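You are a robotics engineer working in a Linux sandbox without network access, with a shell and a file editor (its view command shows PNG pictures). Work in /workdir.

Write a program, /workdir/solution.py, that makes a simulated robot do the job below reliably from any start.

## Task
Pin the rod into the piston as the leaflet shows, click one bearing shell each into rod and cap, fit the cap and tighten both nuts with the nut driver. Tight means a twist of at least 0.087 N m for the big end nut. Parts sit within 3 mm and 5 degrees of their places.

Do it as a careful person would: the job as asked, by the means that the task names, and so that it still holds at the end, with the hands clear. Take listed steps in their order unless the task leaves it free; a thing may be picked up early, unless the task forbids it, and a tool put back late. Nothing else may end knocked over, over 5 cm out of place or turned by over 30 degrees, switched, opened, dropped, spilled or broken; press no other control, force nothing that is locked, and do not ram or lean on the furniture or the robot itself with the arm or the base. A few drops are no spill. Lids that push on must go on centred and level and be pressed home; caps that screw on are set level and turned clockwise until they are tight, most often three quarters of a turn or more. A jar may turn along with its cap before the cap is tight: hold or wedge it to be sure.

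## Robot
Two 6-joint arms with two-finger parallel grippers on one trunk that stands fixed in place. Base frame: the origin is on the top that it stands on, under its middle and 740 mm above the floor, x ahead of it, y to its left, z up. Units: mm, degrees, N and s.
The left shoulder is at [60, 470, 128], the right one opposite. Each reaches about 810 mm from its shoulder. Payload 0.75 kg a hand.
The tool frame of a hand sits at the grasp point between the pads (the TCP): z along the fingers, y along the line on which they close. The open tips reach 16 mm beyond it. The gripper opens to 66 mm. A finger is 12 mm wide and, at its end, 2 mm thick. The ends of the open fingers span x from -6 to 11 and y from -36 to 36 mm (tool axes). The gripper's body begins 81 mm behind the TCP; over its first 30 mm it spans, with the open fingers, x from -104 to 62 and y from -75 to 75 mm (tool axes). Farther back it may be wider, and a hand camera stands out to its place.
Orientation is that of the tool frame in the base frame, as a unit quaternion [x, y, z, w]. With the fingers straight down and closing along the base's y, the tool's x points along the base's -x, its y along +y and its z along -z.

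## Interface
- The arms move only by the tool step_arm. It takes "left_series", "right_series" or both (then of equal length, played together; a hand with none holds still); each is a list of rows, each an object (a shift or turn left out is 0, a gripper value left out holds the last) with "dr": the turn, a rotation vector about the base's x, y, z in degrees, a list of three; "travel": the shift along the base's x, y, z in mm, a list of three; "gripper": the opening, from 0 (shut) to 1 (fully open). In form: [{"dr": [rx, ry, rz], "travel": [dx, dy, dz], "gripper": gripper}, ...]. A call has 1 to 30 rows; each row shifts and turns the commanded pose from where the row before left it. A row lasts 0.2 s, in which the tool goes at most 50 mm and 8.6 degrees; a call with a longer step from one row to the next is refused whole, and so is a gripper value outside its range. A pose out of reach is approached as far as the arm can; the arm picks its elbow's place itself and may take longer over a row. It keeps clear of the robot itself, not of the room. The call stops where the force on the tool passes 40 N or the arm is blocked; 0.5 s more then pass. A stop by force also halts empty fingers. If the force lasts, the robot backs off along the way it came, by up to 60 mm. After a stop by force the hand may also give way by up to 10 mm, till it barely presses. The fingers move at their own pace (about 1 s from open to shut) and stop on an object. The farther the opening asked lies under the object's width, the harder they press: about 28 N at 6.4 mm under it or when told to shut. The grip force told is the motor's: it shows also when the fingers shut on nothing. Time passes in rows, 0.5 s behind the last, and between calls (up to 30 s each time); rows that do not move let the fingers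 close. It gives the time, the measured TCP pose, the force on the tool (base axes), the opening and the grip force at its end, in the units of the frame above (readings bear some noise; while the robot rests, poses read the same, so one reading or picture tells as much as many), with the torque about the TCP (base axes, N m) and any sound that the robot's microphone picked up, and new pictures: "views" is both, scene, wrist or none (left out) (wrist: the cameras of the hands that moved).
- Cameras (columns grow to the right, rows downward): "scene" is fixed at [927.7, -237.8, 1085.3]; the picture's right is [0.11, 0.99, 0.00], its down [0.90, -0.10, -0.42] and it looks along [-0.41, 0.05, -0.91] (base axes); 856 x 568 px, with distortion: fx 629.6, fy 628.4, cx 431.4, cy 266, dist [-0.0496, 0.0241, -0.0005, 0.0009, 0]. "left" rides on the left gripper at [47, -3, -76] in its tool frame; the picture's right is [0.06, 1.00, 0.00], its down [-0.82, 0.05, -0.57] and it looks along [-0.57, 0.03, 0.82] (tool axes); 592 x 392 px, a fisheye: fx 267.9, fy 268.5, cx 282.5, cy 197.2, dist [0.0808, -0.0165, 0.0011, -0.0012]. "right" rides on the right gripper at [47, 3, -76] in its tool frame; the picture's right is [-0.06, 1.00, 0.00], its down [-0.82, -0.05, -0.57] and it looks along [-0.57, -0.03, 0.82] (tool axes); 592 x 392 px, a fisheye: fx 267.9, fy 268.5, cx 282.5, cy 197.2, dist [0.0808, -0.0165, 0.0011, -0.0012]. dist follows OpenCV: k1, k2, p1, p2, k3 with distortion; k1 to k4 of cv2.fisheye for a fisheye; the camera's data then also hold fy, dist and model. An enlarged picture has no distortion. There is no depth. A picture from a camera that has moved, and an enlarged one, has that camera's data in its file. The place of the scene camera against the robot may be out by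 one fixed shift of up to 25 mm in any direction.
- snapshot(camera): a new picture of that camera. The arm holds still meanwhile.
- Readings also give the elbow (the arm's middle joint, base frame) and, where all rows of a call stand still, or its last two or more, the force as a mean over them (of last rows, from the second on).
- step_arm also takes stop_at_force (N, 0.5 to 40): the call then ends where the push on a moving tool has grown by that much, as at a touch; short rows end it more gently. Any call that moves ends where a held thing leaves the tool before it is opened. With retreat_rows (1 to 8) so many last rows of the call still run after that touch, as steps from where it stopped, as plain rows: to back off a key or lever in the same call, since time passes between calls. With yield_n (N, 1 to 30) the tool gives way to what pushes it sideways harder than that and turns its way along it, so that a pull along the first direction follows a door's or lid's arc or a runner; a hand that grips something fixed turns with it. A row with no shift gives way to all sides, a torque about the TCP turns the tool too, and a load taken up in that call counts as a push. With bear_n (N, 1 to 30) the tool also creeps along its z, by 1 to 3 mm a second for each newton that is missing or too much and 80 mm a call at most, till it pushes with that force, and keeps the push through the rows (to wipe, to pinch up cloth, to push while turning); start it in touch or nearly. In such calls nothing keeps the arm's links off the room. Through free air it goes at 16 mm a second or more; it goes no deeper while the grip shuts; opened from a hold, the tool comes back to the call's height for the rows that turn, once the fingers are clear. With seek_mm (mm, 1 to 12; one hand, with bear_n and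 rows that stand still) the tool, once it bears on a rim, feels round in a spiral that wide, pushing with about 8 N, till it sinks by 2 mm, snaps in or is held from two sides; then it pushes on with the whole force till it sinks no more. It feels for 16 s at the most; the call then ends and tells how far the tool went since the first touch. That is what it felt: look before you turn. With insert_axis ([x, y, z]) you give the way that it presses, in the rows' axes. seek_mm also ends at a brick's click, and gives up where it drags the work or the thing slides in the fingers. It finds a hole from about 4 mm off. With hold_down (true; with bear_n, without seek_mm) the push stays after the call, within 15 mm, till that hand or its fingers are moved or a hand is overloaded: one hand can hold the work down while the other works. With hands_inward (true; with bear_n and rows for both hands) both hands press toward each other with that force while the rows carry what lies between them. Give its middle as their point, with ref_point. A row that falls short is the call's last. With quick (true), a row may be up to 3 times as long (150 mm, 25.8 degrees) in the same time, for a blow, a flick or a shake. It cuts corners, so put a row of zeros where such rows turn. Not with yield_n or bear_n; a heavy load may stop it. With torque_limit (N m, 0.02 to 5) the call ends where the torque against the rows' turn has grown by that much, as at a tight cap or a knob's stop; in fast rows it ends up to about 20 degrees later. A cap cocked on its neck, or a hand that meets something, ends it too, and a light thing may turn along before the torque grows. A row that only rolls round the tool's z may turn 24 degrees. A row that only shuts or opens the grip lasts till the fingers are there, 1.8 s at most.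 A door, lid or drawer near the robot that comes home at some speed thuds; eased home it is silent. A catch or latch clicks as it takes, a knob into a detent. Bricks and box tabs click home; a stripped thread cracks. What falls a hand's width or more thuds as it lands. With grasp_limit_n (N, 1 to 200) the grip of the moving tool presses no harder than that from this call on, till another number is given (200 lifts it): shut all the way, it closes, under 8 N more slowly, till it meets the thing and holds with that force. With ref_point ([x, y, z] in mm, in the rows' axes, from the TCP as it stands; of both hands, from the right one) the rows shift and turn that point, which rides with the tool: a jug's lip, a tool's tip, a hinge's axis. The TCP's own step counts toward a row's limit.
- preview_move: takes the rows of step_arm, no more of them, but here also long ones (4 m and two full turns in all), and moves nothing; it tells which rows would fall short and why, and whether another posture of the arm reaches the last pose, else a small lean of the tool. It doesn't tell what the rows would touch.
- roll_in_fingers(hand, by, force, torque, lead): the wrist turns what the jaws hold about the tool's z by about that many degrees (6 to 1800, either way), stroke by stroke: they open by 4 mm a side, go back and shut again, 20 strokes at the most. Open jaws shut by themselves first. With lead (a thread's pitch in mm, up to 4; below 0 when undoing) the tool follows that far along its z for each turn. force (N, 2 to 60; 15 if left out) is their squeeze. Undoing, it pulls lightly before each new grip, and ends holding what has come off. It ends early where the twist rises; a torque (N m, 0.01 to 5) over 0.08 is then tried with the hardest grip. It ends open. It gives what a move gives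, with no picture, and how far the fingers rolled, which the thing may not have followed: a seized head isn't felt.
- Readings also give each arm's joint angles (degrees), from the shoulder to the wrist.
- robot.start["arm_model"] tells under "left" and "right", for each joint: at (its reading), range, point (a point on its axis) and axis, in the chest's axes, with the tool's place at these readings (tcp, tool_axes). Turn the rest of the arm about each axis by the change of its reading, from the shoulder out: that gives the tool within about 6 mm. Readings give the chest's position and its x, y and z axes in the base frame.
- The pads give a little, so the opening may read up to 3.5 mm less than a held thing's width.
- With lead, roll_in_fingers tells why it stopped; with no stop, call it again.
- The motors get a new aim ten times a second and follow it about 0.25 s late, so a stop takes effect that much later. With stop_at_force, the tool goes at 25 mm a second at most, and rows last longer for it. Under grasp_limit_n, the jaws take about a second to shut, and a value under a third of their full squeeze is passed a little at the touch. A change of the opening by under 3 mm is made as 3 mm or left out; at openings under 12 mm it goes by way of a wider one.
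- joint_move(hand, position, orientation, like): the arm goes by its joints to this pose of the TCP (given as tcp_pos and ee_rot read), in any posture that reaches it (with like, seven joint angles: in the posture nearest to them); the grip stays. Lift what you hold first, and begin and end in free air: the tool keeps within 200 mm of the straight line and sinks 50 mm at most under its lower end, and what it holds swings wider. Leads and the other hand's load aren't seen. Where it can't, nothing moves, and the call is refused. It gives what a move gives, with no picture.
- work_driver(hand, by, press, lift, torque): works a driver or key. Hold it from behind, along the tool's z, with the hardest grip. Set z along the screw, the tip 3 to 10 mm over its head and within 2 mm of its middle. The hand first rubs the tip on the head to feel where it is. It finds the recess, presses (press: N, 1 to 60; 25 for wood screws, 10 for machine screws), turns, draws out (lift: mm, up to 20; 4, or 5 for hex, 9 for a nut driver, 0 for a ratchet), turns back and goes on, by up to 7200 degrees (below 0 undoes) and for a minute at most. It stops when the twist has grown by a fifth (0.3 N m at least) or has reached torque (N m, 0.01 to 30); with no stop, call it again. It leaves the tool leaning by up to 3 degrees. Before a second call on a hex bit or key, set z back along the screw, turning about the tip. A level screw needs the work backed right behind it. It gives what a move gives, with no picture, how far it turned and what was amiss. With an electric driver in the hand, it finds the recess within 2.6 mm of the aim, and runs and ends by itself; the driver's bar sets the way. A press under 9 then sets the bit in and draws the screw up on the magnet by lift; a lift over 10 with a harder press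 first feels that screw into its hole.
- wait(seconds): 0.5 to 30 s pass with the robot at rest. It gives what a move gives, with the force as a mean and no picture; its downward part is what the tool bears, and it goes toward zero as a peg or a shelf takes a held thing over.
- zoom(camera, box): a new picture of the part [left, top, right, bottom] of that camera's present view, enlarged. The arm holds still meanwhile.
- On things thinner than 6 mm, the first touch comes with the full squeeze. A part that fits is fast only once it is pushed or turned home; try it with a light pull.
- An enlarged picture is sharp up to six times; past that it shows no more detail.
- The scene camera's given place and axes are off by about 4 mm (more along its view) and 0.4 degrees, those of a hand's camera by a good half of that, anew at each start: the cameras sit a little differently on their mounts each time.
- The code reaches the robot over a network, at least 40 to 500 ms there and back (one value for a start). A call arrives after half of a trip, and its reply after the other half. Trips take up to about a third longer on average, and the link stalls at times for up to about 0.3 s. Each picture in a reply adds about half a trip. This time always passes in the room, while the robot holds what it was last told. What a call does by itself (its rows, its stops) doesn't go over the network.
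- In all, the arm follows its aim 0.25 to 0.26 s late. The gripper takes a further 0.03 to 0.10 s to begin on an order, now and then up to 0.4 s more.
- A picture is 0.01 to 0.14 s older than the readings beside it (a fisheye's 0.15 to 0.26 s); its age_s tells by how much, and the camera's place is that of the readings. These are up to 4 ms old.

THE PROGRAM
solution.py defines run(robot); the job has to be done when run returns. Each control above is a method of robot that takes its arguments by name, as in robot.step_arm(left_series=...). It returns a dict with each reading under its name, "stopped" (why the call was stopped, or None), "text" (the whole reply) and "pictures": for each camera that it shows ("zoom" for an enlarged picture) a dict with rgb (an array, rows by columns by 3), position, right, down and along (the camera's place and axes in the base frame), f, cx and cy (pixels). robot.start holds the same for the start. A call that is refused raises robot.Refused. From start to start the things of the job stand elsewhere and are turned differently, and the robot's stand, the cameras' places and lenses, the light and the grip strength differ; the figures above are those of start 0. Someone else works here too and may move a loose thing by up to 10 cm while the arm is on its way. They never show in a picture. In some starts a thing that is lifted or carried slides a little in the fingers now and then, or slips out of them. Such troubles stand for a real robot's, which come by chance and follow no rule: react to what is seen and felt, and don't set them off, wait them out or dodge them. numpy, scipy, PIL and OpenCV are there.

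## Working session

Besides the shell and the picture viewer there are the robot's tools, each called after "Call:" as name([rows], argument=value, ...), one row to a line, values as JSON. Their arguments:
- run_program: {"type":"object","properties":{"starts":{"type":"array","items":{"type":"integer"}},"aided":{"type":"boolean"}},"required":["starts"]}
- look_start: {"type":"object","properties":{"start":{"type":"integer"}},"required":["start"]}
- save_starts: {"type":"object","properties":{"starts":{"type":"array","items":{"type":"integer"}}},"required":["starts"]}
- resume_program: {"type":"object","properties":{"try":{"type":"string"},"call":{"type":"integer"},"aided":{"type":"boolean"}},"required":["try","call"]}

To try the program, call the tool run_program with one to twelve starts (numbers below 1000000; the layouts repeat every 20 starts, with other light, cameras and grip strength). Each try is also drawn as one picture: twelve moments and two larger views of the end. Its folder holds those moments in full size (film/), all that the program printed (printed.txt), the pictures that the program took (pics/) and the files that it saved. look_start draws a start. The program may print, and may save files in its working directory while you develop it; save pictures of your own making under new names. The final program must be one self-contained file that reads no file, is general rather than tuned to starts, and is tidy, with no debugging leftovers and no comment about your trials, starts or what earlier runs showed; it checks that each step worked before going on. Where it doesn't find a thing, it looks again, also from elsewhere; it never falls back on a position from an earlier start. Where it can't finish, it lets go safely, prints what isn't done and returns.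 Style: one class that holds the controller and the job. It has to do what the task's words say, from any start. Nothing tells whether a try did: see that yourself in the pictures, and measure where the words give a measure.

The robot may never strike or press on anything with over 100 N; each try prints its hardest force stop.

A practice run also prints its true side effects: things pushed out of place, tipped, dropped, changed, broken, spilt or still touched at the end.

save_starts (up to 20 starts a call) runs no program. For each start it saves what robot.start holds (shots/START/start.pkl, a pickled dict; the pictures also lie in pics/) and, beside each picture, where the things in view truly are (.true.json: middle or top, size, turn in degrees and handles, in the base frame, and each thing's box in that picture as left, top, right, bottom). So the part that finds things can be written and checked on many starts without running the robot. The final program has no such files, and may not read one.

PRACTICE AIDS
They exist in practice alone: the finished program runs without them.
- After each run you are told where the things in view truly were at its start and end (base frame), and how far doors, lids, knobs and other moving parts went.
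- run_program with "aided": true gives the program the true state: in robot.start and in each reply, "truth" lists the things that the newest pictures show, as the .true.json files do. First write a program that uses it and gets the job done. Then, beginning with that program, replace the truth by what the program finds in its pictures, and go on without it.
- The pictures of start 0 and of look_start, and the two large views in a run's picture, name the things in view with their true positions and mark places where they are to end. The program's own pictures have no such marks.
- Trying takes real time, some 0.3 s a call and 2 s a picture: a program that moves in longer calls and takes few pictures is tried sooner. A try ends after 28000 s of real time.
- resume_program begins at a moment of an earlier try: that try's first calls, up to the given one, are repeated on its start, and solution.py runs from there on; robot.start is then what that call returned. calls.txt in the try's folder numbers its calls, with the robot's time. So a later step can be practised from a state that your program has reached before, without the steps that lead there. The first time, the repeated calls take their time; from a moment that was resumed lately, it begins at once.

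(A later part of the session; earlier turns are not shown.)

```bash
cd /workdir; sed -n 330,522p src/e_job.py
```

```text
        """Learns from the scene camera how far the board has slid."""
        view = self.view("scene")
        self.jolt(5, 1)
        result = self.match([view], (), ("board",), 3)
        if result.share < 0.55:
            self.find_board(view)
            result = self.match([view], (), ("board",), 3)
        self.learn(result)
        self.recognise([self.view("scene", box_points(np.array([(-90, 90, -170, 170, 0, 160)]), 999))], (), least=0.5)

    def find_leaflet(self, view):
        """Finds the leaflet, which stands where the elbows pass."""
        things = {name: self.things[name] for name in ("board", "scene camera")}
        found, C, shape = [], carried(LEAFLET_LEAN), self.models["leaflet"].shape
        for T, _ in search_plane(view.picture, self.where("scene camera"), shape, LEAFLET_LEAN, np.arange(-500, -180, 8),
                                 np.arange(-300, 301, 8), np.arange(-40, 41, 2), 2, 6):
            things["leaflet"] = Record(pose=T, parent=None, shape=shape)
            found.append(fit([view], things, ["leaflet"], C @ spread((6, 6, 0.5), (0.1, 0.1, 1.5)) @ C.T, {"leaflet"}))
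        T = max(found, key=lambda result: result.score).poses["leaflet"]
        self.things["leaflet"] = Record(pose=inv(self.where("scene camera")) @ T, parent="scene camera", shape=shape)

    def nut_spots(self, view, known):
        """The places where a view shows brass, the clearest first, but not that of the known nuts."""
        camera = self.where(view.carrier)
        spots = [(score, place) for ground in (BOARD_TOP, 0) for score, place in brass_spots(view.picture, camera, ground + 5)
                 if ground_at(place) == ground]
        taken, places = [self.where(name)[:3, 3] for name in known], []
        for _, place in sorted(spots, key=lambda spot: -spot[0]):
            if all(norm(np.cross(unit(place - camera[:3, 3]), other - place)) > 22 for other in taken + places):
                places.append(place - 5 * Z)
        return places

    def spot_nuts(self, view):
        """Notes roughly where the nuts lie that are not known yet."""
        missing = [name for name in NUTS if name not in self.things]
        for name, place in zip(missing, missing and self.nut_spots(view, set(NUTS) - set(missing))):
            self.put(name, pose(place), spread((3, 3, 0.1), (0.1, 0.1, 15)))

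    def find_mount(self, side, picture):
        """Learns from the hand's own fingers where its camera sits."""
        camera = side + " camera"
        things = {side: Record(pose=np.eye(4), parent=None, shape=finger_lines(self.arms[side].gap)),
                  camera: self.things[camera]}
        slot = self.slots[camera]
        result = fit([Record(picture=picture, carrier=camera, mount=np.eye(4))], things, [camera],
                     self.doubt[slot, slot], {side}, tries=100)
        if result.match[side][0] > 0.7:
            self.learn(result)
            self.unsettle(camera, spread(0.12, 0.02))

    def pause(self):
        """Lets the arms come to rest, since pictures are older than the readings."""
        self.take_in(self.robot.wait(seconds=0.5))

    def view(self, camera, points=None):
        """A new picture of a camera, enlarged on these points of the world."""
        lens = self.lenses[camera]
        if points is None:
            picture = self.robot.snapshot(camera=camera)["pictures"][camera]
            picture = straightened(picture) if camera == "scene" else picture
        else:
            size = np.array(lens["rgb"].shape[1::-1])
            pixels = project(lens, apply(inv(self.where(camera + " camera")), points)).clip(0, size)
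            half = np.maximum(np.ptp(pixels, axis=0).max() / 2 + 6, size / 12 if camera == "scene" else 55)
            half = np.minimum(half, size / 2 if camera == "scene" else 170)
            middle = ((pixels.min(0) + pixels.max(0)) / 2).clip(half, size - half)
            box = np.r_[middle - half, middle + half].round().astype(int).tolist()
            picture = self.robot.zoom(camera=camera, box=box)["pictures"]["zoom"]
        return Record(picture=picture, carrier=camera + " camera", mount=np.eye(4))

    def body(self, name):
        return bundled(box_points(self.models[name].boxes, 9), 0.0)

    def corners(self, name):
        return apply(self.where(name), box_points(self.models[name].boxes, 999))

    def match(self, views, names, marks, seeds):
        """Fits the named things, and the cameras to the marks; the share tells how well the worst of them shows."""
        seen = [*names, *(view.carrier for view in views)]
        free = list(dict.fromkeys(link for name in seen for link in lineage(self.things, name)))
        rows = np.concatenate([self.twist_rows(name) for name in free])
        prior, best = rows @ self.doubt @ rows.T, None
        for seed in range(seeds):
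            result = fit(views, self.things, free, prior, {*names, *marks}, seed)
            best = result if best is None or result.score > best.score else best
            met = np.array([best.match.get(name, (0, 0)) for name in names or marks])
            best.share = met[:, 0].min() if names else met[:, 1].sum() / max(sum(met[:, 1] / met[:, 0].clip(0.01)), 1)
            if best.share > 0.75:
                break
        return best

    def recognise(self, views, names, marks=("board",), least=0.6):
        """Learns from the views if the named things all show as they should; returns those that do not."""
        for name in set(map(self.root, names)):
            self.unsettle(name, spread(0.06, 0.06))
        result = self.match(views, names, marks, 6)
        if result.share > least:
            self.learn(result)
        return [name for name in names if result.match.get(name, (0, 0))[0] <= least]

    def rediscover(self, views, name, poses, doubt, parent=None, least=0.66):
        """Tries these poses for a thing, and takes the best if it shows as it should."""
        things, known, found = dict(self.things), self.doubt.copy(), []
        for T in poses:
            self.put(name, T, doubt(T), parent)
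            found.append((self.match(views, [name], ("board",), 1), T))
        found = [(result, T) for result, T in found if result.share > least and result.match[name][1] > 30]
        if found:
            result, T = max(found, key=lambda pair: pair[0].share * np.sqrt(pair[0].match[name][1]))
            self.put(name, T, doubt(T), parent)
            self.learn(result)
            self.unsettle(name, doubt(T) / 4)
        else:
            self.things, self.doubt = things, known
        return bool(found)

    def find_in_hand(self, name):
        """Looks for a thing that has slid or turned between the pads."""
        side, held = self.things[name].parent, self.things[name].pose
        view = self.view(side, apply(self.things[side].pose, box_points(np.array([(-45, 45, -35, 35, -15, 45)]), 99)))
        plane, slides = pose(PAD - 4 * Z, (90, 0, 0)), np.arange(-20, 21, 1.0)
        found = search_plane(view.picture, inv(plane) @ self.things[side + " camera"].pose, self.models[name].shape,
                             inv(plane) @ held, slides, slides, np.arange(-60, 61, 3), 2, 12,
                             [(self.things[side].shape, inv(plane))])
        return self.rediscover([view], name, [held] + [plane @ T for T, _ in found], lambda T: between_pads(T, 2), side)

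    def look(self, cameras, names, points=None, marks=("board",), turns=()):
        """Takes enlarged pictures of the named things and learns where they are; tells whether they were there.

        The first of them may also have turned about its z by one of the turns.
        """
        self.pause()
        points = np.concatenate([self.corners(name) for name in names]) if points is None else points
        views = [self.view(camera, points) for camera in cameras]
        self.find_turn(views, names, marks, turns)
        astray = self.recognise(views, names, marks)
        if not astray:
            return True
        self.follow_board()
        for name in set(map(self.root, astray)):
            if self.things[name].parent in SIDES:
                self.find_in_hand(name)
            else:
                self.unsettle(name, spread(1.2, 1.5))
        self.find_turn(views, names, marks, turns)
        return not self.recognise(views, names, marks)

    def find_turn(self, views, names, marks, turns):
        """Gives the first of the named things that one of the turns about its z which suits the views best."""
        thing, scores = self.things[names[0]], {}
        T = thing.pose
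        for turn in turns:
            thing.pose = T @ spin(2, turn)
            scores[turn] = self.match(views, names, marks, 1).score
        thing.pose = T @ spin(2, max(scores, key=scores.get, default=0))

    def search(self, view, name, place, reach):
        """Looks in a view for a part that rests on the board or the table within reach of a place."""
        camera, shape, step = self.where(view.carrier), self.models[name].shape, reach / 22
        xs, ys = place[:2, None] + np.arange(-22, 23) * step
        tolerance = int(np.clip(round(0.5 * step * view.picture["f"] / norm(camera[:3, 3] - place)), 1, 6))
        last, found = self.where(name) if name in self.things else np.eye(4), []
        for ground in {ground_at((x, y)) for x in xs[::11] for y in ys[::11]}:
            for rest, period in RESTS[name.split()[0]]:
                size = np.linalg.norm(apply(rest, shape.points)[:, :2], axis=1).max()
                yaws = np.arange(-period / 2, period / 2, np.clip(np.degrees(step / size), 3, 10))
                yaws += turn_of(flattened(last @ inv(rest)))[2]
                found += [(score, T) for T, score in search_plane(view.picture, camera, shape, pose(ground * Z) @ rest, xs, ys, yaws, tolerance, 4)
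                          if ground_at(apply(T @ inv(rest), 0 * Z)) == ground]
        poses = [T for _, T in sorted(found, key=lambda pair: -pair[0])[:10]]
        flat, leaning = spread((step + 0.7, step + 0.7, 0.2), (0.3, 0.3, 5)), spread(step + 2, 8)
        return (self.rediscover([view], name, poses, functools.partial(in_world, flat), least=0.7)
                or name not in NUTS and self.rediscover([view], name, poses[:5], functools.partial(in_world, leaning), least=0.74))

    # ------------------------------------------------------------ moving

    def play(self, side, commands, gaps=(), **options):
        """Sends commanded postures as rows, some with a new gap; returns the last reply, early if a call was stopped."""
        arm, rows, gaps = self.arms[side], [], dict(gaps)
        for k, T in enumerate(tool_pose(side, np.array(commands))):
            travel, turn = T[:3, 3] - arm.command[:3, 3], turn_of(T @ inv(arm.command))
            count = int(max(norm(travel) / 48, norm(turn) / 8.3) / (3 if options.get("quick") else 1)) + 1
            travel, turn = np.round(travel / count, 1), np.round(turn / count, 2)
            still = norm(travel) < 0.15 and norm(turn) < 0.025
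            rows += [{} if still else {"travel": travel.tolist(), "dr": turn.tolist()} for _ in range(count)]
            if gaps.get(k) is not None:
                rows[-count]["gripper"] = float(np.clip(gaps[k] / 66, 0, 1))
            if not still:
                arm.command = pose(arm.command[:3, 3] + count * travel, turn_of(pose(turn=count * turn) @ arm.command))
        for part in np.array_split(rows, -(-len(rows) // 30)):
            reply = self.take_in(self.robot.step_arm(**{side + "_series": list(part)}, **options))
            if reply["stopped"]:
                arm.command = tool_pose(side, arm.posture)
```

```bash
cd /workdir; cat src/f_steps.py
```

```text
    # ------------------------------------------------------------ taking and handing on

    def grip_costs(self, side, name, grip, places, way):
        """How awkward each grip is with the thing at each of the places, and shifted along its way from there."""
        poses = (np.array(places)[:, None] @ grip.poses).reshape(-1, 4, 4)
        cost = np.tile(grip.costs, len(places))
        for T, gap, want, weight in ((poses, grip.gap, 3, 1), (backed(poses, 40), grip.gap, 7, 0.6),
                                     *((pose(shift) @ poses, grip.width, 5, 0.6) for shift in way)):
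            near = cost < 60
            cost[near] += weight * self.strain(side, T[near], round(gap), [name], want)
            cost[~near] += 20
        return cost.reshape(len(places), -1)

    def grasp(self, side, name, grip, T, sink=0):
        """Comes up to a thing, looks at it and shuts the fingers on it, after they have sunk by so much onto the ground.

        T is the tool's pose in the thing's frame.
        """
        self.travel(side, backed(self.where(name) @ T, 40), gap=grip.gap)
        self.arms[side].grip = grip
        if not self.holder(name):
            self.orient(side)
        self.expect(name, self.look([side], [name]) or self.look([side, "scene"], [name]))
        self.move(side, backed(self.where(name) @ T, 16))
        self.look([side], [name])
        goal = self.where(name) @ T
        if grip.gap - grip.width < 10:
            self.settle(side, backed(goal, 11), goal[:3, 2], 0.8)
            self.move(side, backed(goal, 6))
        reached = self.settle(side, goal, goal[:3, 2], 0.8) < 3
        if sink:
            self.move(side, pose(-sink * Z) @ goal, 0 * Z)
        if not reached or not max(grip.width - 4.3, 0.45 * grip.width) < self.fingers(side, 0) < grip.width + 2:
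            self.arms[side].snags.append(self.posture(side, goal))
            self.unsettle(name, spread(1.5, 2))
            raise Unfinished(f"the fingers missed the {name}")
        pads = pose(PAD - grip.depth * Z)
        slip = twist_of(inv(goal @ pads) @ self.things[side].pose @ pads) * [1, 0, 1, 0.5, 1, 0]
        held = inv(T @ pads @ pose(*slip.reshape(2, 3)) @ inv(pads))
        self.put(name, held, between_pads(held), side)
        self.reweigh(side)

    def expect(self, name, seen):
        """Breaks a step off if a thing was not seen where it should be."""
        if not seen:
            self.miss_thing(name, "is not where it should be")

    def reweigh(self, side):
        """Notes that the arm will sag differently now that it has taken or left a thing."""
        arm = self.arms[side]
        arm.friction_doubt = arm.friction_doubt + FRICTION_DOUBT

    def loosened(self, name):
        """Notes that a held thing may have shifted between the pads."""
        self.unsettle(name, between_pads(self.things[name].pose))

    def let_go(self, name, doubt, place=None, parent=None):
        """Lets go of a thing, which stays where it is or settles at a place on its new parent."""
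        side = self.holder(name)
        if place is None:
            place = inv(self.where(parent)) @ self.where(name)
        self.put(name, place, doubt, parent)
        self.draw_back(side)

    def draw_back(self, side):
        """Opens the fingers and backs away along them."""
        self.bear(side)
        self.fingers(side, self.arms[side].grip.gap)
        self.reweigh(side)
        self.move(side, backed(self.things[side].pose, 35))
        self.arms[side].grip = None

    def tool_for(self, name, T):
        """The pose of the tool that brings a held thing to this pose."""
        return T @ inv(self.where(name)) @ self.things[self.holder(name)].pose

    def hand_over(self, name, aim):
        """Passes a thing in the air to the other hand, which takes it by a grip that suits the aim."""
        giver, dice, lean = self.holder(name), np.random.default_rng(0), self.handling[name].lean
        taker, grip, held = aim.side, aim.grip, inv(self.things[name].pose)
        costs = aim.costs + clash(self.arms[giver].grip, held[None], grip, grip.poses)[0]
        first, tilt, second = dice.uniform(0, (360, lean, 360), (20000, 3)).T
        places = spin(2, first) @ spin(1, tilt) @ spin(2, second)
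        places[:, :3, 3] = dice.uniform((300, -200, 140), (580, 200, 480), (len(places), 3))
        places = self.arms[giver].base @ places
        places = places[joint_room(self.posture(giver, places @ held)) > 5]
        room = clearance(places, self.body(name), self.surroundings(giver, [taker]), 40)
        own, choices = short_of(room, 40, 6) + places[:, 2, 3] / 100 + short_of(places[:, 0, 3], -130, 40), []
        for k in np.argsort(costs)[:30]:
            if choices and costs[k] + 4 > min(choice[0] for choice in choices):
                break
            ends = [(giver, places @ held), (taker, places @ grip.poses[k]), (taker, backed(places @ grip.poses[k], 40))]
            postures = np.array([self.posture(side, T) for side, T in ends])
            cost = short_of(joint_room(postures), 25, 10).sum(0) + self.effort(giver, ends[0][1], self.arms[giver].posture)
            cost += self.effort(taker, ends[1][1], aim.postures[k]) / 2 + own
            good = np.argsort(cost)[:150]
            cost = costs[k] + cost[good] + sum(self.strain(side, T[good], 66, [name], 20) for side, T in ends)
            choices += [(c + self.crowding(taker, *postures[:, n]), k, places[n]) for c, n in sorted(zip(cost, good))[:10]]
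        _, k, place = min(choices, key=lambda choice: choice[0])
        self.travel(giver, place @ held, margin=25)
        self.bear(giver)
        self.grasp(taker, name, grip, grip.poses[k])
        self.draw_back(giver)
        self.park(giver)
        self.expect(name, self.look([taker], [name]) or self.look([taker, "scene"], [name]))

    def crowding(self, side, others, *postures):
        """How near an arm in these postures comes to the other arm in its posture, the two hands apart."""
        arm, boxes = self.arms[side], self.arm_boxes(OTHER[side], others)
        room = np.minimum(arm_clearance(side, np.array(postures) + arm.offsets, arm.base, obstacles(boxes), 40),
                          clearance(self.true_pose(side, np.array(postures)), hand_body(66), obstacles(boxes[:2]), 40))
        return short_of(room, 40, 10).sum()

    def free_spots(self, name, rest):
        """Poses in which a held thing could be put down on the board, and how awkward each is."""
        side, dice = self.holder(name), np.random.default_rng(0)
        held = only(self.arms[side].grip, inv(self.things[name].pose)[None], [0.0])
        spots = spin(2, dice.uniform(0, 360, 40000)) @ rest
        spots[:, :3, 3] += dice.uniform((-130, -300, BOARD_TOP), (70, 300, BOARD_TOP), (len(spots), 3))
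        spots = spots[joint_room(self.posture(side, spots @ held.poses[0])) > 6]
        body = bundled(box_points(self.models[name].boxes, 18), 0.0)
        cost = short_of(clearance(spots, body, self.surroundings(side, (OTHER[side], "ground")), 20), 20, 4)
        spots, cost = spots[cost < 8][:1500], cost[cost < 8][:1500]
        cost += self.grip_costs(side, name, held, spots, [25 * Z])[:, 0]
        cost += self.effort(side, spots @ held.poses[0], self.arms[side].posture)
        good = np.argsort(cost)[:500]
        return spots[good], cost[good]

    def put_down(self, name, spot, rest):
        """Lowers a held thing onto the board and lets go of it."""
        side = self.holder(name)
        self.travel(side, self.tool_for(name, pose(25 * Z) @ spot))
        if name not in self.lost:
            self.look([side], [name])
        for height in (7, -1):
            self.advance(name, pose(height * Z) @ spot, -Z)
        place = flattened(self.where(name) @ inv(rest)) @ pose(BOARD_TOP * Z) @ rest
        self.let_go(name, in_world(spread((1, 1, 0.3), (0.3, 0.3, 2)), spot), place)

    def lay_aside(self, name):
        """Puts a held thing on a free spot of the board, turned as it is."""
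        rest = pose(turn=turn_of(self.where(name)))
        rest[2, 3] = -apply(rest, box_points(self.models[name].boxes, 999))[:, 2].min()
        spots = self.free_spots(name, rest)[0]
        self.check(len(spots), f"there is no place to lay the {name} down")
        self.put_down(name, spots[0], rest)

    def stand(self, name, rest, aims):
        """Puts a held thing on the board where it is easy to take again by the grip of one of the aims."""
        spots, cost = self.free_spots(name, rest)
        retaking = []
        for aim in aims:
            costs = aim.costs + grounded(aim.grip, rest)
            few = np.argsort(costs)[:8]
            grip = only(aim.grip, aim.grip.poses[few], aim.costs[few])
            retaking.append(self.grip_costs(aim.side, name, grip, spots, [25 * Z]) + (aim.side != self.holder(name))
                            + self.effort(aim.side, spots[:, None] @ grip.poses, aim.postures[few]))
        cost += np.concatenate(retaking, 1).min(1)
        self.check(len(cost) and cost.min() < 90, f"there is no place to stand the {name}")
        self.put_down(name, spots[cost.argmin()], rest)

    def lift(self, name, way):
        """Lifts a thing that the fingers have just taken by these shifts, and sees how they hold it."""
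        side = self.holder(name)
        start = self.things[side].pose
        self.move(side, pose(5 * unit(way[0])) @ start, 0 * Z)
        for shift in way:
            self.glide(side, pose(shift) @ start, 14)
        self.loosened(name)
        self.expect(name, self.look([side], [name]) or self.look([side, "scene"], [name]))

    def effort(self, side, poses, postures):
        """How far an arm has to go from poses to postures, as a cost; a wrist that must swing round counts the most."""
        moves = self.posture(side, poses.reshape(-1, 4, 4)).reshape(*poses.shape[:-2], 6) - postures
        return np.linalg.norm(moves * LEVERS, axis=-1) / 500 + short_of(150, np.abs(moves).max(-1), 30)

    def endings(self, name, kinds, places, before):
        """Aims: for each hand and kind of grip, what it costs at least to bring a thing to one of the places, and how."""
        out = []
        for side, grip in kinds:
            costs = self.grip_costs(side, name, grip, places, before)
            best = costs.argmin(0)
            out.append(Record(side=side, grip=grip, costs=costs.min(0), best=best,
                              postures=self.posture(side, np.array(places)[best] @ grip.poses)))
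        return out

    def regrips(self, name, side, grip, aims):
        """The ways from a hand's grip to the grips of the aims, by a rest on the board or from hand to hand."""
        rests = self.handling[name].rests
        for rest in rests:
            retaking = min((aim.costs + grounded(aim.grip, rest)).min() for aim in aims)
            yield Record(costs=grounded(grip, rest) + retaking + 12, go=functools.partial(self.stand, name, rest, aims))
        for aim in aims:
            few = np.argsort(aim.costs)[:40]
            few = few[aim.costs[few] < LIMIT]
            if not rests and aim.side != side and len(few):
                yield Record(costs=(aim.costs[few] + clash(grip, grip.poses, aim.grip, aim.grip.poses[few])).min(1) + 7,
                             go=functools.partial(self.hand_over, name, aim))

    def relayed(self, name, aims):
        """Aims that are one change of grip away from the given ones."""
        out = []
        for side, grip in itertools.product(SIDES, self.handling[name].relays):
            ways = [way.costs for way in self.regrips(name, side, grip, aims)]
            if ways:
                out.append(Record(side=side, grip=grip, costs=grip.costs + np.min(ways, 0),
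                                  postures=np.tile(PARKING[side], (len(grip.poses), 1))))
        return out

    def choose(self, name, lift, places, before):
        """The easiest way to get a thing to one of the places: which hand takes it how, and what comes next.

        The shifts of lift lead it off its place, those of before off the new one.
        """
        how, holder, here = self.handling[name], self.holder(name), self.where(name)
        aims = self.endings(name, itertools.product(SIDES, how.finals), places, before)
        if holder:
            relays = [(holder, only(self.arms[holder].grip, inv(self.things[name].pose)[None], np.zeros(1)))]
            direct = self.endings(name, relays * relays[0][1].final, places, before)
        else:
            relays, direct = itertools.product(SIDES, how.relays), aims

        def taking(side, grip):
            return np.zeros(1) if holder else self.grip_costs(side, name, grip, [here], lift)[0]

        plans = [Record(side=aim.side, grip=aim.grip, go=None, best=aim.best, costs=aim.costs + taking(aim.side, aim.grip)
                        + self.effort(aim.side, here @ aim.grip.poses, aim.postures)) for aim in direct]
        starts = []
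        for side, grip in relays:
            costs = taking(side, grip)
            few = np.argsort(costs)[:40]
            few = few[costs[few] < LIMIT]
            starts += [(side, only(grip, grip.poses[few], costs[few]))] * bool(len(few))
        for depth, enough in enumerate((7, 22)):
            if starts and not any(plan.costs.min() < enough for plan in plans):
                aims = self.relayed(name, aims) if depth else aims
                plans += [Record(side=side, grip=grip, go=way.go, costs=grip.costs + way.costs)
                          for side, grip in starts for way in self.regrips(name, side, grip, aims) if aims]
        plan = min(plans, key=lambda plan: plan.costs.min(), default=None)
        return plan if plan and plan.costs.min() < LIMIT else None

    def fetch(self, name, lift, places, before):
        """Gets a thing into a hand that can bring it to one of the places; returns the hand and the place's number."""
        for _ in range(7):
            self.locate(name)
            if self.on_ground(name):
                lift = [25 * Z]
            plan = self.choose(name, lift, places, before)
            cost = plan.costs.min() if plan else LIMIT + 12
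            if name in NUTS and self.on_ground(name) and cost > 26 and self.shift(name, places, before, cost - 12):
                continue
            self.check(plan, f"no hand can bring the {name} to its place")
            k = plan.costs.argmin()
            self.park(OTHER[plan.side])
            if not self.holder(name):
                self.grasp(plan.side, name, plan.grip, plan.grip.poses[k])
                self.lift(name, lift)
            if plan.go is None:
                return plan.side, plan.best[k]
            plan.go()
        raise Unfinished(f"the {name} does not come to lie right in a hand")

    def on_ground(self, name):
        """Whether a part lies on the bare board or table."""
        corners = self.corners(name)
        return not self.holder(name) and not self.at_home(name) and corners[:, 2].min() < ground_at(corners.mean(0)) + 6

    def pinch(self, side, name):
        """What the least awkward slanted grip of a hand on a nut costs, and that grip; it is sifted from random ones."""
        dice, middle, gap = np.random.default_rng(0), self.corners(name).mean(0), 17
        place = np.r_[middle[:2], ground_at(middle)]
        angles = np.c_[dice.uniform((0, 0, -28), (360, 62, 28), (40000, 3)), dice.choice((0, 180), 40000)]
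        room = joint_room(self.posture(side, slanted_poses(place, gap, angles)), JOINT_ENDS)
        angles = angles[np.argsort(room < 0, kind="stable")[:2500]]
        for jitter in (6, 3, 1.5, 0):
            poses = slanted_poses(place, gap, angles)
            cost = short_of(15, np.abs(angles[:, 2]), 5) + sum(self.strain(side, T, gap, [name], 3, 400, JOINT_ENDS)
                                                               for T in (pose(2 * Z) @ poses, backed(poses, 40)))
            angles = np.repeat(angles[np.argsort(cost)[:20]], 40, 0) + dice.normal(0, jitter, (800, 4)) * [1, 1, 1, 0]
        return cost.min(), side, Record(width=11.5, gap=gap, depth=1.5, final=False, poses=poses[[cost.argmin()]])

    def shift(self, name, places, before, limit):
        """Moves a nut from a tight place to an open one, if a slanted grip costs less than the limit; tells whether so."""
        here, middle = self.where(name), self.corners(name).mean(0)
        cost, side, grip = min((self.pinch(side, name) for side in SIDES), key=lambda choice: choice[0])
        if cost < limit:
            self.park(OTHER[side])
            self.grasp(side, name, grip, inv(here) @ grip.poses[0], sink=2.5)
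            self.lost.add(name)
            self.glide(side, backed(self.things[side].pose, 30), 8, 0 * Z)
            aims = self.endings(name, itertools.product(SIDES, self.handling[name].finals), places, before)
            self.stand(name, pose(-np.r_[middle[:2], ground_at(middle)]) @ here, aims + self.relayed(name, aims))
        return cost < limit

    def locate(self, name):
        """Finds a part that is not where it was, or whose place is known only roughly."""
        if name not in self.lost:
            return
        if self.holder(name) and not self.find_in_hand(name):
            self.lay_aside(name)
        found = (self.holder(name) or name in self.things and not self.on_ground(name) and self.look_under(name)
                 or any(self.inspect(name, place) for place in apart(self.likely_places(name), 8)))
        self.check(found, f"the {name} is not to be found")
        self.lost.discard(name)

    def look_under(self, name):
        """Looks for a part where it was last, and in what it may have sunk into from there."""
        last, corners = self.where(name), self.corners(name)
        drops = np.arange(0, min(corners[:, 2].min(), 65), 5)
        corners = np.r_[corners + 12 * Z, corners - (drops[-1] + 10) * Z]
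        side = self.look_over(corners.mean(0), 110)
        views = [self.view(camera, corners) for camera in (side, "scene") if camera]
        return self.rediscover(views, name, [pose(-drop * Z) @ last for drop in drops],
                               functools.partial(in_world, spread((1.5, 1.5, 2.5), 3)), least=0.68)

    def inspect(self, name, place):
        """Looks from close by for a part that lies near a place."""
        distance, reach, size = (80, 16, 30) if name in NUTS else (140, 85, 125)
        place = np.r_[place[:2], ground_at(place)]
        box = place + box_points(np.array([(-size, size, -size, size, 0, size / 2)]), 999)
        cameras = filter(None, (self.look_over(place + 5 * Z, distance), "scene"))
        return any(self.search(self.view(camera, box), name, place, reach) for camera in cameras)

    def likely_places(self, name):
        """Where a part may lie: under where it was, where the scene camera shows something, and then all over the table."""
        if name in self.things:
            yield self.corners(name).mean(0)
        for side in SIDES:
            self.park(side)
        view, others = self.view("scene"), [other for other in PARTS if other != name and other in self.things]
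        if name in NUTS:
            yield from self.nut_spots(view, set(others) & set(NUTS))[:3]
        else:
            known = [*map(self.corners, others), *self.backdrop.parts]
            yield from [place for _, place in changed_spots(view.picture, self.backdrop.picture, self.where("scene camera"), known)[:4]]
        for y, x in itertools.product((-85, 85, -255, 255, -425, 425), (-40, 120, -200)):
            if name in NUTS:
                side = self.look_over(np.array([x, y, BOARD_TOP + 5]), 190)
                yield from self.nut_spots(self.view(side), set(others) & set(NUTS))[:2] if side else ()
            else:
                yield np.array([x, y, 0])

    def sits(self, name, places, shift, turn):
        """Whether a part that no hand holds lies so near one of these places."""
        self.locate(name)
        offsets = np.array([self.offset(name, T) for T in np.reshape(places, (-1, 4, 4))])
        return not self.holder(name) and (np.linalg.norm(offsets, axis=2) < [shift, turn]).all(1).any()

    def attach(self, name, parent):
        """Notes that a part which has been found by itself sits on another."""
        if self.things[name].parent != parent:
            self.put(name, inv(self.where(parent)) @ self.where(name), spread(0.5, 1), parent)

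    def bring(self, name, T, way, points, tolerance=0.5):
        """Settles a held thing at a pose, so that these points of it lie true across the way."""
        return self.settle(self.holder(name), self.tool_for(name, T), way, tolerance, apply(self.things[name].pose, points))

    def advance(self, name, T, way, force=0):
        """Moves a held thing straight on to a pose; returns how far it stayed behind along the way."""
        self.move(self.holder(name), self.tool_for(name, T), force * way)
        return (T - self.where(name))[:3, 3] @ way

    def feed(self, name, places, way, forces):
        """Moves a held thing on through these poses, pushing harder where it sticks; tells whether it came through."""
        forces = list(forces)
        for T in places:
            while self.advance(name, T, way, forces[0]) > 1.9:
                del forces[0]
                if not forces:
                    return False
        return True

    def handier(self, costs, poses):
        """The hand and the pose that cost least, given the costs of the poses for each hand; parks the other hand."""
        side = min(SIDES, key=lambda side: costs[side].min() + 2 * (norm(self.arms[side].posture - PARKING[side]) < 5))
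        self.park(OTHER[side])
        return side, poses[costs[side].argmin()]

    def point_at(self, name, point, tilts):
        """Brings the shut fingertips of the handier arm over a point of a thing; returns the arm and its pose on the thing."""
        poses = pokes(apply(self.where(name), point), -Z, tilts, range(0, 360, 15)).poses
        side, T = self.handier({side: self.strain(side, pose(4 * Z) @ poses, 0, want=4)
                                + self.strain(side, pose(25 * Z) @ poses, 0, want=12) for side in SIDES}, poses)
        self.travel(side, pose(25 * Z) @ T, gap=0)
        return side, inv(self.where(name)) @ T
```

```bash
cd /workdir; cat src/g_leaflet.py
```

```text
    # ------------------------------------------------------------ the steps of the leaflet

    def check(self, holds, complaint):
        if not holds:
            raise Unfinished(complaint)

    def turn_piston(self):
        """Turns the piston round in its fixture, so that the open end of its bore faces the robot."""
        seat, way = HALVES[1], [20 * Z, 56 * Z - 54 * X]
        if self.sits("piston", seat, 2.5, 4):
            return
        side, _ = self.fetch("piston", way, [seat], way)
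        self.travel(side, self.tool_for("piston", pose(way[1]) @ seat))
        self.look([side], ["piston"])
        self.glide(side, self.tool_for("piston", pose(24 * Z) @ seat))
        for _ in range(5):
            self.look([side, "scene"], ["piston"])
            self.bring("piston", pose(16.5 * Z) @ seat, -Z, [(0, 20, 15), (0, -20, 15)], 0.5)
            if all(self.advance("piston", pose(height * Z) @ seat, -Z) < 2.5 for height in (11, 5, -1)):
                break
            self.advance("piston", pose(22 * Z) @ seat, Z)
            self.loosened("piston")
        else:
            raise Unfinished("the piston does not go into its fixture")
        self.let_go("piston", spread((0.6, 0.6, 0.4), (0.4, 0.4, 2)), seat)
        self.expect("piston", self.look([side, "scene"], ["piston"]))
        self.check(self.sits("piston", seat, 2.5, 4), "the piston does not sit in its fixture")

    def rod_seat(self):
        """Where the rod belongs: its small end at the piston's bore and its big end between the fixture's posts."""
        bore = apply(self.where("piston"), PIN_HEIGHT * Z)
        up = unit((PIN_HEIGHT + ROD_LENGTH) * Z - bore)
        across = unit(np.cross(up, 2 * X - self.where("piston")[:3, 0]))
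        return frame(bore + ROD_LENGTH * up, np.cross(across, up), across, up)

    def rod_offset(self):
        """How far the rod's small end lies from the middle of the piston's bore, in the piston's axes."""
        return apply(inv(self.where("piston")) @ self.where("rod"), -ROD_LENGTH * Z) - PIN_HEIGHT * Z

    def set_rod(self):
        """Stands the rod in the piston, its small end between the bosses."""
        small_end = [(0, 8, -133), (0, -8, -133)]
        if self.sits("rod", self.rod_seat() @ HALVES, 3, 3) and norm(self.rod_offset()[1:]) < 1.8:
            return
        side, k = self.fetch("rod", [42 * Z], self.rod_seat() @ HALVES, [42 * Z])

        def above(height):
            return pose(height * Z) @ self.rod_seat() @ HALVES[k]

        self.travel(side, self.tool_for("rod", above(44)))
        for _ in range(5):
            self.look([side, "scene"], ["rod", "piston"])
            self.bring("rod", above(35), -Z, small_end)
            if all(self.advance("rod", above(height), -Z) < 2.5 for height in (27, 19, 12, 5)):
                break
            self.advance("rod", above(40), Z)
            self.loosened("rod")
        else:
            raise Unfinished("the rod does not go into the piston")
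        for attempt in range(5):
            self.look([side], ["rod", "piston"])
            self.bring("rod", above(2), -Z, small_end, 0.4)
            self.advance("rod", above(-1.5), -Z)
            self.bear(side)
            self.look([side], ["rod", "piston"])
            if abs(self.rod_offset()[1]) < 0.6 or attempt == 4:
                break
            self.advance("rod", above(5), Z)
        self.let_go("rod", spread(0.5, 0.4))
        self.expect("rod", self.look([side, "scene"], ["rod", "piston"]))
        self.check(norm(self.rod_offset()[1:]) < 1.8, "the rod's small end is off the piston's bore")

    def insert_pin(self):
        """Slides the pin through the near boss and the rod."""
        rolls, before = pose(PIN_HEIGHT * Z) @ spin(0, range(0, 360, 5)), [-46 * X, 10 * Z - 52 * X]
        self.locate("pin")
        shift = self.offset("pin", self.where("piston") @ rolls[0])[0]
        if not self.holder("pin") and norm(shift[1:]) < 2.5 and shift[0] < 48:
            return self.put("pin", pose(shift[0] * X) @ rolls[0], spread((2, 0.1, 0.1), 0.1), "piston")
        side, k = self.fetch("pin", [25 * Z], self.where("piston") @ pose(15 * X) @ rolls, before)

        def out_by(distance):
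            return self.where("piston") @ pose(distance * X) @ rolls[k]

        self.travel(side, self.tool_for("pin", pose(before[1]) @ out_by(15)))
        for _ in range(6):
            self.look([side, "scene"], ["pin", "piston", "rod"])
            self.move(side, self.tool_for("pin", out_by(62)))
            self.look([side], ["pin", "piston"])
            self.bring("pin", out_by(58.5), X, [-28 * X])
            if self.feed("pin", [out_by(d) for d in (56, 53.5, 50)], X, (0, 1, 3)):
                if self.feed("pin", [out_by(d) for d in (45, 41, 37, 33, 27, 21, 15)], X, (0, 2, 4, 6, 8)):
                    break
            self.glide(side, self.tool_for("pin", out_by(64)), 6)
            self.loosened("pin")
            self.jolt(0.5, 0.1)
        else:
            raise Unfinished("the pin does not go into its bore")
        out = self.offset("pin", out_by(0))[0, 0]
        self.let_go("pin", spread((3, 0.1, 0.1), 0.1), pose(out * X) @ rolls[k], "piston")

    def push_pin(self):
        """Pushes the pin home with the shut fingertips."""
        tips = pokes((27, 0, PIN_HEIGHT - 1), -X, range(34, 56, 4), range(160, 201, 10))
        side, T = self.handier({side: self.grip_costs(side, "piston", tips, [self.where("piston")], [-24 * X])[0]
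                                for side in SIDES}, tips.poses)
        self.travel(side, self.where("piston") @ pose((self.things["pin"].pose[0, 3] + 10) * X) @ T, gap=0)
        for attempt in range(5):
            seen = self.look([side], ["pin", "piston"])
            out = self.things["pin"].pose[0, 3]
            if attempt and seen and out < 1.4:
                return
            self.settle(side, self.where("piston") @ pose((max(out, 0) + 2) * X) @ T, X, 0.8)
            out = self.shove(side, self.where("piston") @ T, X, 3, 11)
            self.bear(side)
            self.move(side, self.where("piston") @ pose((out + 13) * X) @ T)
            self.put("pin", pose((out + 0.7, 0, PIN_HEIGHT)), spread((2, 0.1, 0.1), 0.1), "piston")
            self.unsettle("piston", spread((0.5, 0.5, 0.05), (0.1, 0.1, 1)))
            self.jolt(0.5, 0.1)
        raise Unfinished("the pin does not go home")

    def rattle_rod(self, kept):
        """Notes that the pinned rod, and the cap on it, may have shifted in their play; kept is what is still known."""
        self.rattle("rod", pose(SPLIT_FACE * Z), spread((0.9, 0.9, 0.15), (0.4, 0.4, 0.8)), kept)
        if self.things["cap"].parent == "rod":
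            self.rattle("cap", pose(0.2 * Z) @ spin(0, 180), spread((0.25, 0.25, 0.3), (0.4, 0.2, 0.3)), kept)

    def fit_shell(self, name, host):
        """Clicks a bearing shell into the rod or the cap."""
        if host == "rod":
            self.rattle_rod(0.3)

        def lies_in(shift, turn):
            return self.sits(name, self.where(host) @ HALVES, shift, turn)

        if not lies_in(2.5, 7):
            self.lay_shell(name, host)
            self.check(lies_in(2.5, 7), f"the {name} lies askew in the {host}")
        self.attach(name, host)
        clicked = self.press_shell(name, host)
        self.check(lies_in(2.5, 4.5) if clicked else lies_in(0.5, 2), f"the {name} does not click into the {host}")
        self.rattle(name, np.eye(4), spread(0.15, 0.3), 0.3)

    def lay_shell(self, name, host):
        side, k = self.fetch(name, [25 * Z], self.where(host) @ pose(9 * Z) @ HALVES, [33 * Z])

        def above(height):
            return self.where(host) @ pose(height * Z) @ HALVES[k]

        self.travel(side, self.tool_for(name, above(42)))
        self.look([side, "scene"], [name, host])
        self.glide(side, self.tool_for(name, above(22)))
        self.expect(name, self.look([side], [name, host]) or self.look([side, "scene"], [name]))
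        self.bring(name, above(14), -Z, [(0, 20, -10), (0, -20, -10)])
        self.advance(name, above(9), -Z)
        self.let_go(name, spread((1, 0.2, 0.5), (4, 1, 1)), pose(0.6 * Z) @ HALVES[k], host)
        self.expect(name, self.look([side, "scene"], [name, host]))

    def press_shell(self, name, host):
        """Presses a shell down into its bore, harder and harder; tells whether it clicked."""
        side, T = self.point_at(host, (0, 0, -SHELL_BORE), range(15, 61, 5))
        self.look([side], [host])
        self.settle(side, pose(3 * Z) @ self.where(host) @ T, -Z, 0.8)
        clicks = self.clicks
        for force in (0, 8, 14, 19, 24, 29):
            if self.move(side, pose(-1 * Z) @ self.where(host) @ T, -force * Z)["stopped"] or self.clicks > clicks:
                break
        self.bear(side)
        self.move(side, pose(20 * Z) @ self.where(host) @ T)
        self.unsettle(name, spread(0.6, 1.5))
        self.unsettle(host, spread((0.5, 0.5, 0.1), 0.3))
        self.jolt(0.5, 0.1)
        self.expect(name, self.look([side, "scene"], [name, host]))
        return self.clicks > clicks

    def fit_cap(self):
        """Turns the cap over and lowers it over the studs."""
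        seats, holes = spin(0, 180) @ HALVES, [(0, STUD_Y, 0), (0, -STUD_Y, 0)]
        if self.sits("cap", self.where("rod") @ seats, 2, 2):
            return self.attach("cap", "rod")
        side, k = self.fetch("cap", [38 * Z], self.where("rod") @ pose(5 * Z) @ seats, [35 * Z])

        def above(height):
            return self.where("rod") @ pose(height * Z) @ seats[k]

        def height():
            return apply(inv(self.where("rod")) @ self.where("cap"), holes)[:, 2].max()

        self.travel(side, self.tool_for("cap", above(STUD_TOP + 18)))
        for _ in range(6):
            self.rattle_rod(0.7)
            self.look([side, "scene"], ["cap", "rod"])
            self.move(side, self.tool_for("cap", above(STUD_TOP + 8)))
            self.look([side], ["cap", "rod"])
            self.bring("cap", above(STUD_TOP + 2), -Z, holes, 0.45)
            self.advance("cap", above(STUD_TOP - 5), -Z)
            self.loosened("cap")
            if self.look([side, "scene"], ["cap", "rod"]) and height() < STUD_TOP - 2.5:
                break
            self.advance("cap", above(STUD_TOP + 8), Z)
            self.loosened("cap")
        else:
            raise Unfinished("the cap does not go over the studs")
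        self.feed("cap", [above(height) for height in (20, 14, 8, 1)], -Z, (0, 2, 4))
        self.let_go("cap", spread((0.3, 0.3, 2), (1, 0.5, 0.5)), seats[k], "rod")
        self.expect("cap", self.look([side, "scene"], ["cap", "rod"]))
        self.check(height() < 2.5, "the cap does not sit on the rod")

    def stud(self, end, height=0):
        """The frame on the stud at the rod's end towards y (end 1) or away from it (-1), so far above the split face."""
        T = self.where("rod")
        return T @ spin(2, 180 * (T[0, 0] < 0)) @ pose((0, end * STUD_Y, height))

    def height(self, name):
        """How far above the rod's split face a thing is."""
        return self.offset(name, self.where("rod"))[0, 2]

    def on_stud(self, name, end, height, doubt):
        """Notes that a thing stands upright on a stud, turned as it is."""
        yaw = flattened(inv(self.stud(end)) @ self.where(name))[:3, :3]
        self.put(name, inv(self.where("rod")) @ self.stud(end, height) @ frame(0 * Z, *yaw.T), doubt, "rod")

    def look_at_stud(self, cameras, end, names, kept=0.7, turns=()):
        """Looks at the named things on or over a stud."""
        self.rattle_rod(kept)
        box = box_points(np.array([(-20, 20, -22, 22, -5, 125 if "driver" in names else 46)]), 999)
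        return self.look(cameras, [*names, "cap"], apply(self.stud(end) @ pose(-8 * end * Y), box), ("board", "rod"), turns)

    def start_nut(self, name, end):
        """Sets a nut on a stud and gives it its first part of a turn with the fingers."""
        if name in self.things and self.things[name].parent == "rod":
            side = self.look_over(self.stud(end, STUD_TOP)[:3, 3], 70)
            if self.look_at_stud([side, "scene"] if side else ["scene"], end, [name], 0, (0, -20, 20)):
                return
        if name not in self.things or not self.holder(name):
            self.lost.add(name)
        side, _ = self.fetch(name, [20 * Z], self.stud(end, STUD_TOP) @ spin(2, range(0, 60, 10)), [15 * Z])
        _, T, angle = self.widest_arc([side], self.stud(end, STUD_TOP), [inv(self.things[name].pose)], 18, ["rod"])
        yaw = flattened(T @ self.things[name].pose)[:3, :3]

        def above(height):
            return self.stud(end, STUD_TOP + height) @ frame(0 * Z, *yaw.T) @ spin(2, -0.15 * angle)

        self.travel(side, self.tool_for(name, above(14)))
        self.look_at_stud([side], end, [name])
        for _ in range(6):
            self.move(side, self.tool_for(name, above(6)))
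            self.expect(name, self.look_at_stud([side, "scene"], end, [name]))
            self.bring(name, above(2.5), -Z, [(0, 0, 0)], 0.45)
            self.advance(name, above(-2), -Z)
            self.loosened(name)
            seen = self.look_at_stud([side, "scene"], end, [name])
            shift = self.offset(name, above(0))[0]
            if seen and shift[2] < -0.3 and norm(shift[:2]) < 1.5:
                break
        else:
            raise Unfinished(f"the {name} does not take to its stud")
        T = inv(self.stud(end)) @ self.tool_for(name, above(-1.5))
        self.play(side, self.commands(side, self.orbit(side, self.stud(end), T, 0.8 * angle, 4.5)))
        self.on_stud(name, end, STUD_TOP - 1.2, spread((0.1, 0.1, 0.4), (0.2, 0.2, 5)))
        self.draw_back(side)
        self.expect(name, self.look_at_stud([side, "scene"], end, [name], 0.3, (0, -20, 20)))

    def fetch_driver(self, places):
        """Takes the driver out of its holder or off a nut."""
        self.locate("driver")
        on_nut = self.where("driver")[2, 3] > SPLIT_FACE
        return self.fetch("driver", [(18 if on_nut else 38) * Z], places, [15 * Z])

    def seat_driver(self, name, end):
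        """Stands the driver on a nut."""
        sockets = spin(2, 30) @ SIXTHS
        side, k = self.fetch_driver(self.where(name) @ sockets)

        def above(height):
            return self.where(name) @ pose((NUT_HEIGHT + height) * Z) @ sockets[k]

        def sinks(depth):
            self.advance("driver", above(-depth), -Z)
            self.loosened("driver")
            seen = self.look_at_stud([side, "scene"], end, ["driver"])
            return seen and self.offset("driver", above(-depth))[0, 2] < 2.6

        self.travel(side, self.tool_for("driver", above(13)))
        self.look_at_stud([side, "scene"], end, ["driver"], 0.3)
        for _ in range(8):
            self.move(side, self.tool_for("driver", above(5)))
            self.unsettle(name, spread((0.05, 0.05, 0.1), (0, 0, 4)))
            self.look_at_stud([side, "scene"], end, [name, "driver"], 0.7, (0, -20, 20))
            self.bring("driver", above(1.8), -Z, [(0, 0, 0)], 0.35)
            if sinks(4.5) and sinks(SOCKET_DEPTH + 1):
                break
        else:
            self.move(side, self.tool_for("driver", above(13)))
            raise Unfinished(f"the driver does not go onto the {name}")
        self.on_stud("driver", end, self.height(name) + NUT_HEIGHT - SOCKET_DEPTH, spread((0.15, 0.15, 0.4), (0.3, 0.3, 3)))
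        self.draw_back(side)

    def tighten(self, name, end):
        """Turns the driver on a nut, stroke by stroke, till the nut sits on the cap and the handle slips in the fingers.

        The squeeze of the fingers sets the twist at which it slips.
        """
        if "driver" in self.lost or self.holder("driver") or norm(self.offset("driver", self.stud(end))[0, :2]) > 5:
            self.seat_driver(name, end)
        tools = hand_poses((0, 0, 55), range(50, 71, 5), 0, 0, 9)
        side, T, arc = self.widest_arc(SIDES, self.stud(end, CAP_BOSS + 4), tools, 44, ["driver"])
        self.park(OTHER[side])

        def centre():
            return self.stud(end, self.height("driver"))

        def turn(angle, count):
            """Makes so many strokes; returns by how much the driver stayed behind them, up to a sixth of a turn."""
            for _ in range(count):
                self.expect("driver", self.stroke(side, centre(), T, angle, TWIST_GRIP, 44) > 24)
                self.things["driver"].pose = self.things["driver"].pose @ screwed(angle)
            expected = self.where("driver")
            self.on_stud("driver", end, self.height("driver"), spread((0.15, 0.15, 0.15 + 0.05 * count), (0.3, 0.3, 7)))
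            self.jolt(0.6, 0.1)
            self.expect("driver", self.look_at_stud([side, "scene"], end, ["driver"], 0.5, (0, 20, 40) * bool(count)))
            return (self.offset("driver", expected)[1, 2] + 10) % 60 - 10

        self.travel(side, backed(centre() @ T, 35), gap=44)
        self.arms[side].grip = self.handling["driver"].finals[0]
        turn(0, 0)
        self.glide(side, centre() @ T)
        stalls = 0
        for _ in range(30):
            left = (self.height("driver") + SOCKET_DEPTH - NUT_HEIGHT - CAP_BOSS) / PITCH * 360
            if left > arc + 90 and not stalls:
                stalls = int(turn(arc, int(np.clip((left - 90) / arc, 1, 4))) > 20)
            else:
                stalls = stalls + 1 if turn(min(arc, 40), 1) > min(arc, 40) / 2 else 0
            if stalls == 2:
                break
        self.draw_back(side)
        self.check(stalls == 2 and left < 500, f"the {name} does not get tight")
        self.put(name, self.things["driver"].pose @ pose((SOCKET_DEPTH - NUT_HEIGHT) * Z, 30 * Z), spread(0.15, (0.2, 0.2, 4)), "rod")

    def stow_driver(self):
        """Puts the driver back into its holder."""
        seats = pose(HOMES["driver"]) @ spin(2, range(0, 360, 15))
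        if self.sits("driver", seats, 3, 12):
            return
        side, k = self.fetch_driver(pose(5 * Z) @ seats)

        def above(height):
            return pose(height * Z) @ seats[k]

        self.travel(side, self.tool_for("driver", above(HOLDER_DEPTH + 14)))
        for _ in range(5):
            self.look([side, "scene"], ["driver"])
            self.move(side, self.tool_for("driver", above(HOLDER_DEPTH + 6)))
            self.look([side], ["driver"])
            self.bring("driver", above(HOLDER_DEPTH + 2), -Z, [(0, 0, 0)])
            if all(self.advance("driver", above(height), -Z) < 2.6 for height in (25, 17, 9, 1)):
                break
            self.glide(side, self.tool_for("driver", above(HOLDER_DEPTH + 8)))
            self.loosened("driver")
        else:
            raise Unfinished("the driver does not go into its holder")
        self.let_go("driver", HOME_DOUBTS["driver"], seats[k])
        self.expect("driver", self.look([side, "scene"], ["driver"]))

    # ------------------------------------------------------------ the whole job

    def prepare(self):
        """Finds the board, the leaflet and the nuts, and learns how the arms and their cameras are off."""
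        view = self.view("scene")
        self.find_board(view)
        self.find_leaflet(view)
        self.spot_nuts(view)
        for side in SIDES:
            self.find_mount(side, self.robot.start["pictures"][side])
            self.park(side)
        for side in SIDES:
            self.calibrate(side)
        self.backdrop = Record(picture=self.view("scene").picture, parts=[self.corners(name) for name in HOMES])

    def steps(self):
        """What has to be done, in the leaflet's order."""
        yield "finding the parts", self.prepare
        yield "turning the piston's open side to the robot", self.turn_piston
        yield "setting the rod into the piston", self.set_rod
        yield "putting the pin in", self.insert_pin
        yield "pushing the pin home", self.push_pin
        yield "clicking a shell into the rod", functools.partial(self.fit_shell, "shell 2", "rod")
        yield "clicking a shell into the cap", functools.partial(self.fit_shell, "shell 1", "cap")
        yield "fitting the cap", self.fit_cap
        nuts = sorted(NUTS, key=lambda name: -self.where(name)[1, 3] if name in self.things else 0)
        for step, text in ((self.start_nut, "starting"), (self.tighten, "tightening")):
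            for name, end in zip(nuts, (1, -1)):
                yield f"{text} the {name}", functools.partial(step, name, end)
        yield "putting the driver back", self.stow_driver

    def recover(self):
        """Frees the hands after a mishap, and sees whether the board or the leaflet has moved."""
        for side, arm in self.arms.items():
            self.bear(side)
            if arm.grip and not self.load(side):
                self.draw_back(side)
        if "leaflet" in self.things:
            for side in SIDES:
                if not self.load(side):
                    self.park(side)
            self.follow_board()
            self.find_leaflet(self.view("scene"))

    def withdraw(self):
        """Puts down what the hands still hold, and takes them clear."""
        for side in SIDES:
            if self.load(side):
                self.lay_aside(self.load(side))
            self.park(side)

    def attempt(self, step, tries):
        """Does a step, and again after a mishap; returns what went wrong in the end, or None."""
        trouble = None
        for _ in range(tries):
            try:
                if trouble:
                    self.recover()
                return step()
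            except (Unfinished, self.robot.Refused) as error:
                trouble = str(error) or "a call was refused"
                print(f"Trouble: {trouble}.")
        return trouble

    def run(self):
        steps = self.steps()
        for text, step in steps:
            if self.attempt(step, 6):
                print("Not done:", ", ".join([text] + [text for text, _ in steps]) + ".")
                break
        else:
            print("The rod is pinned into the piston, both shells and the cap are in, and both nuts are tight.")
        if self.attempt(self.withdraw, 2):
            print("The hands could not be taken clear.")


def run(robot):
    PistonJob(robot).run()
```

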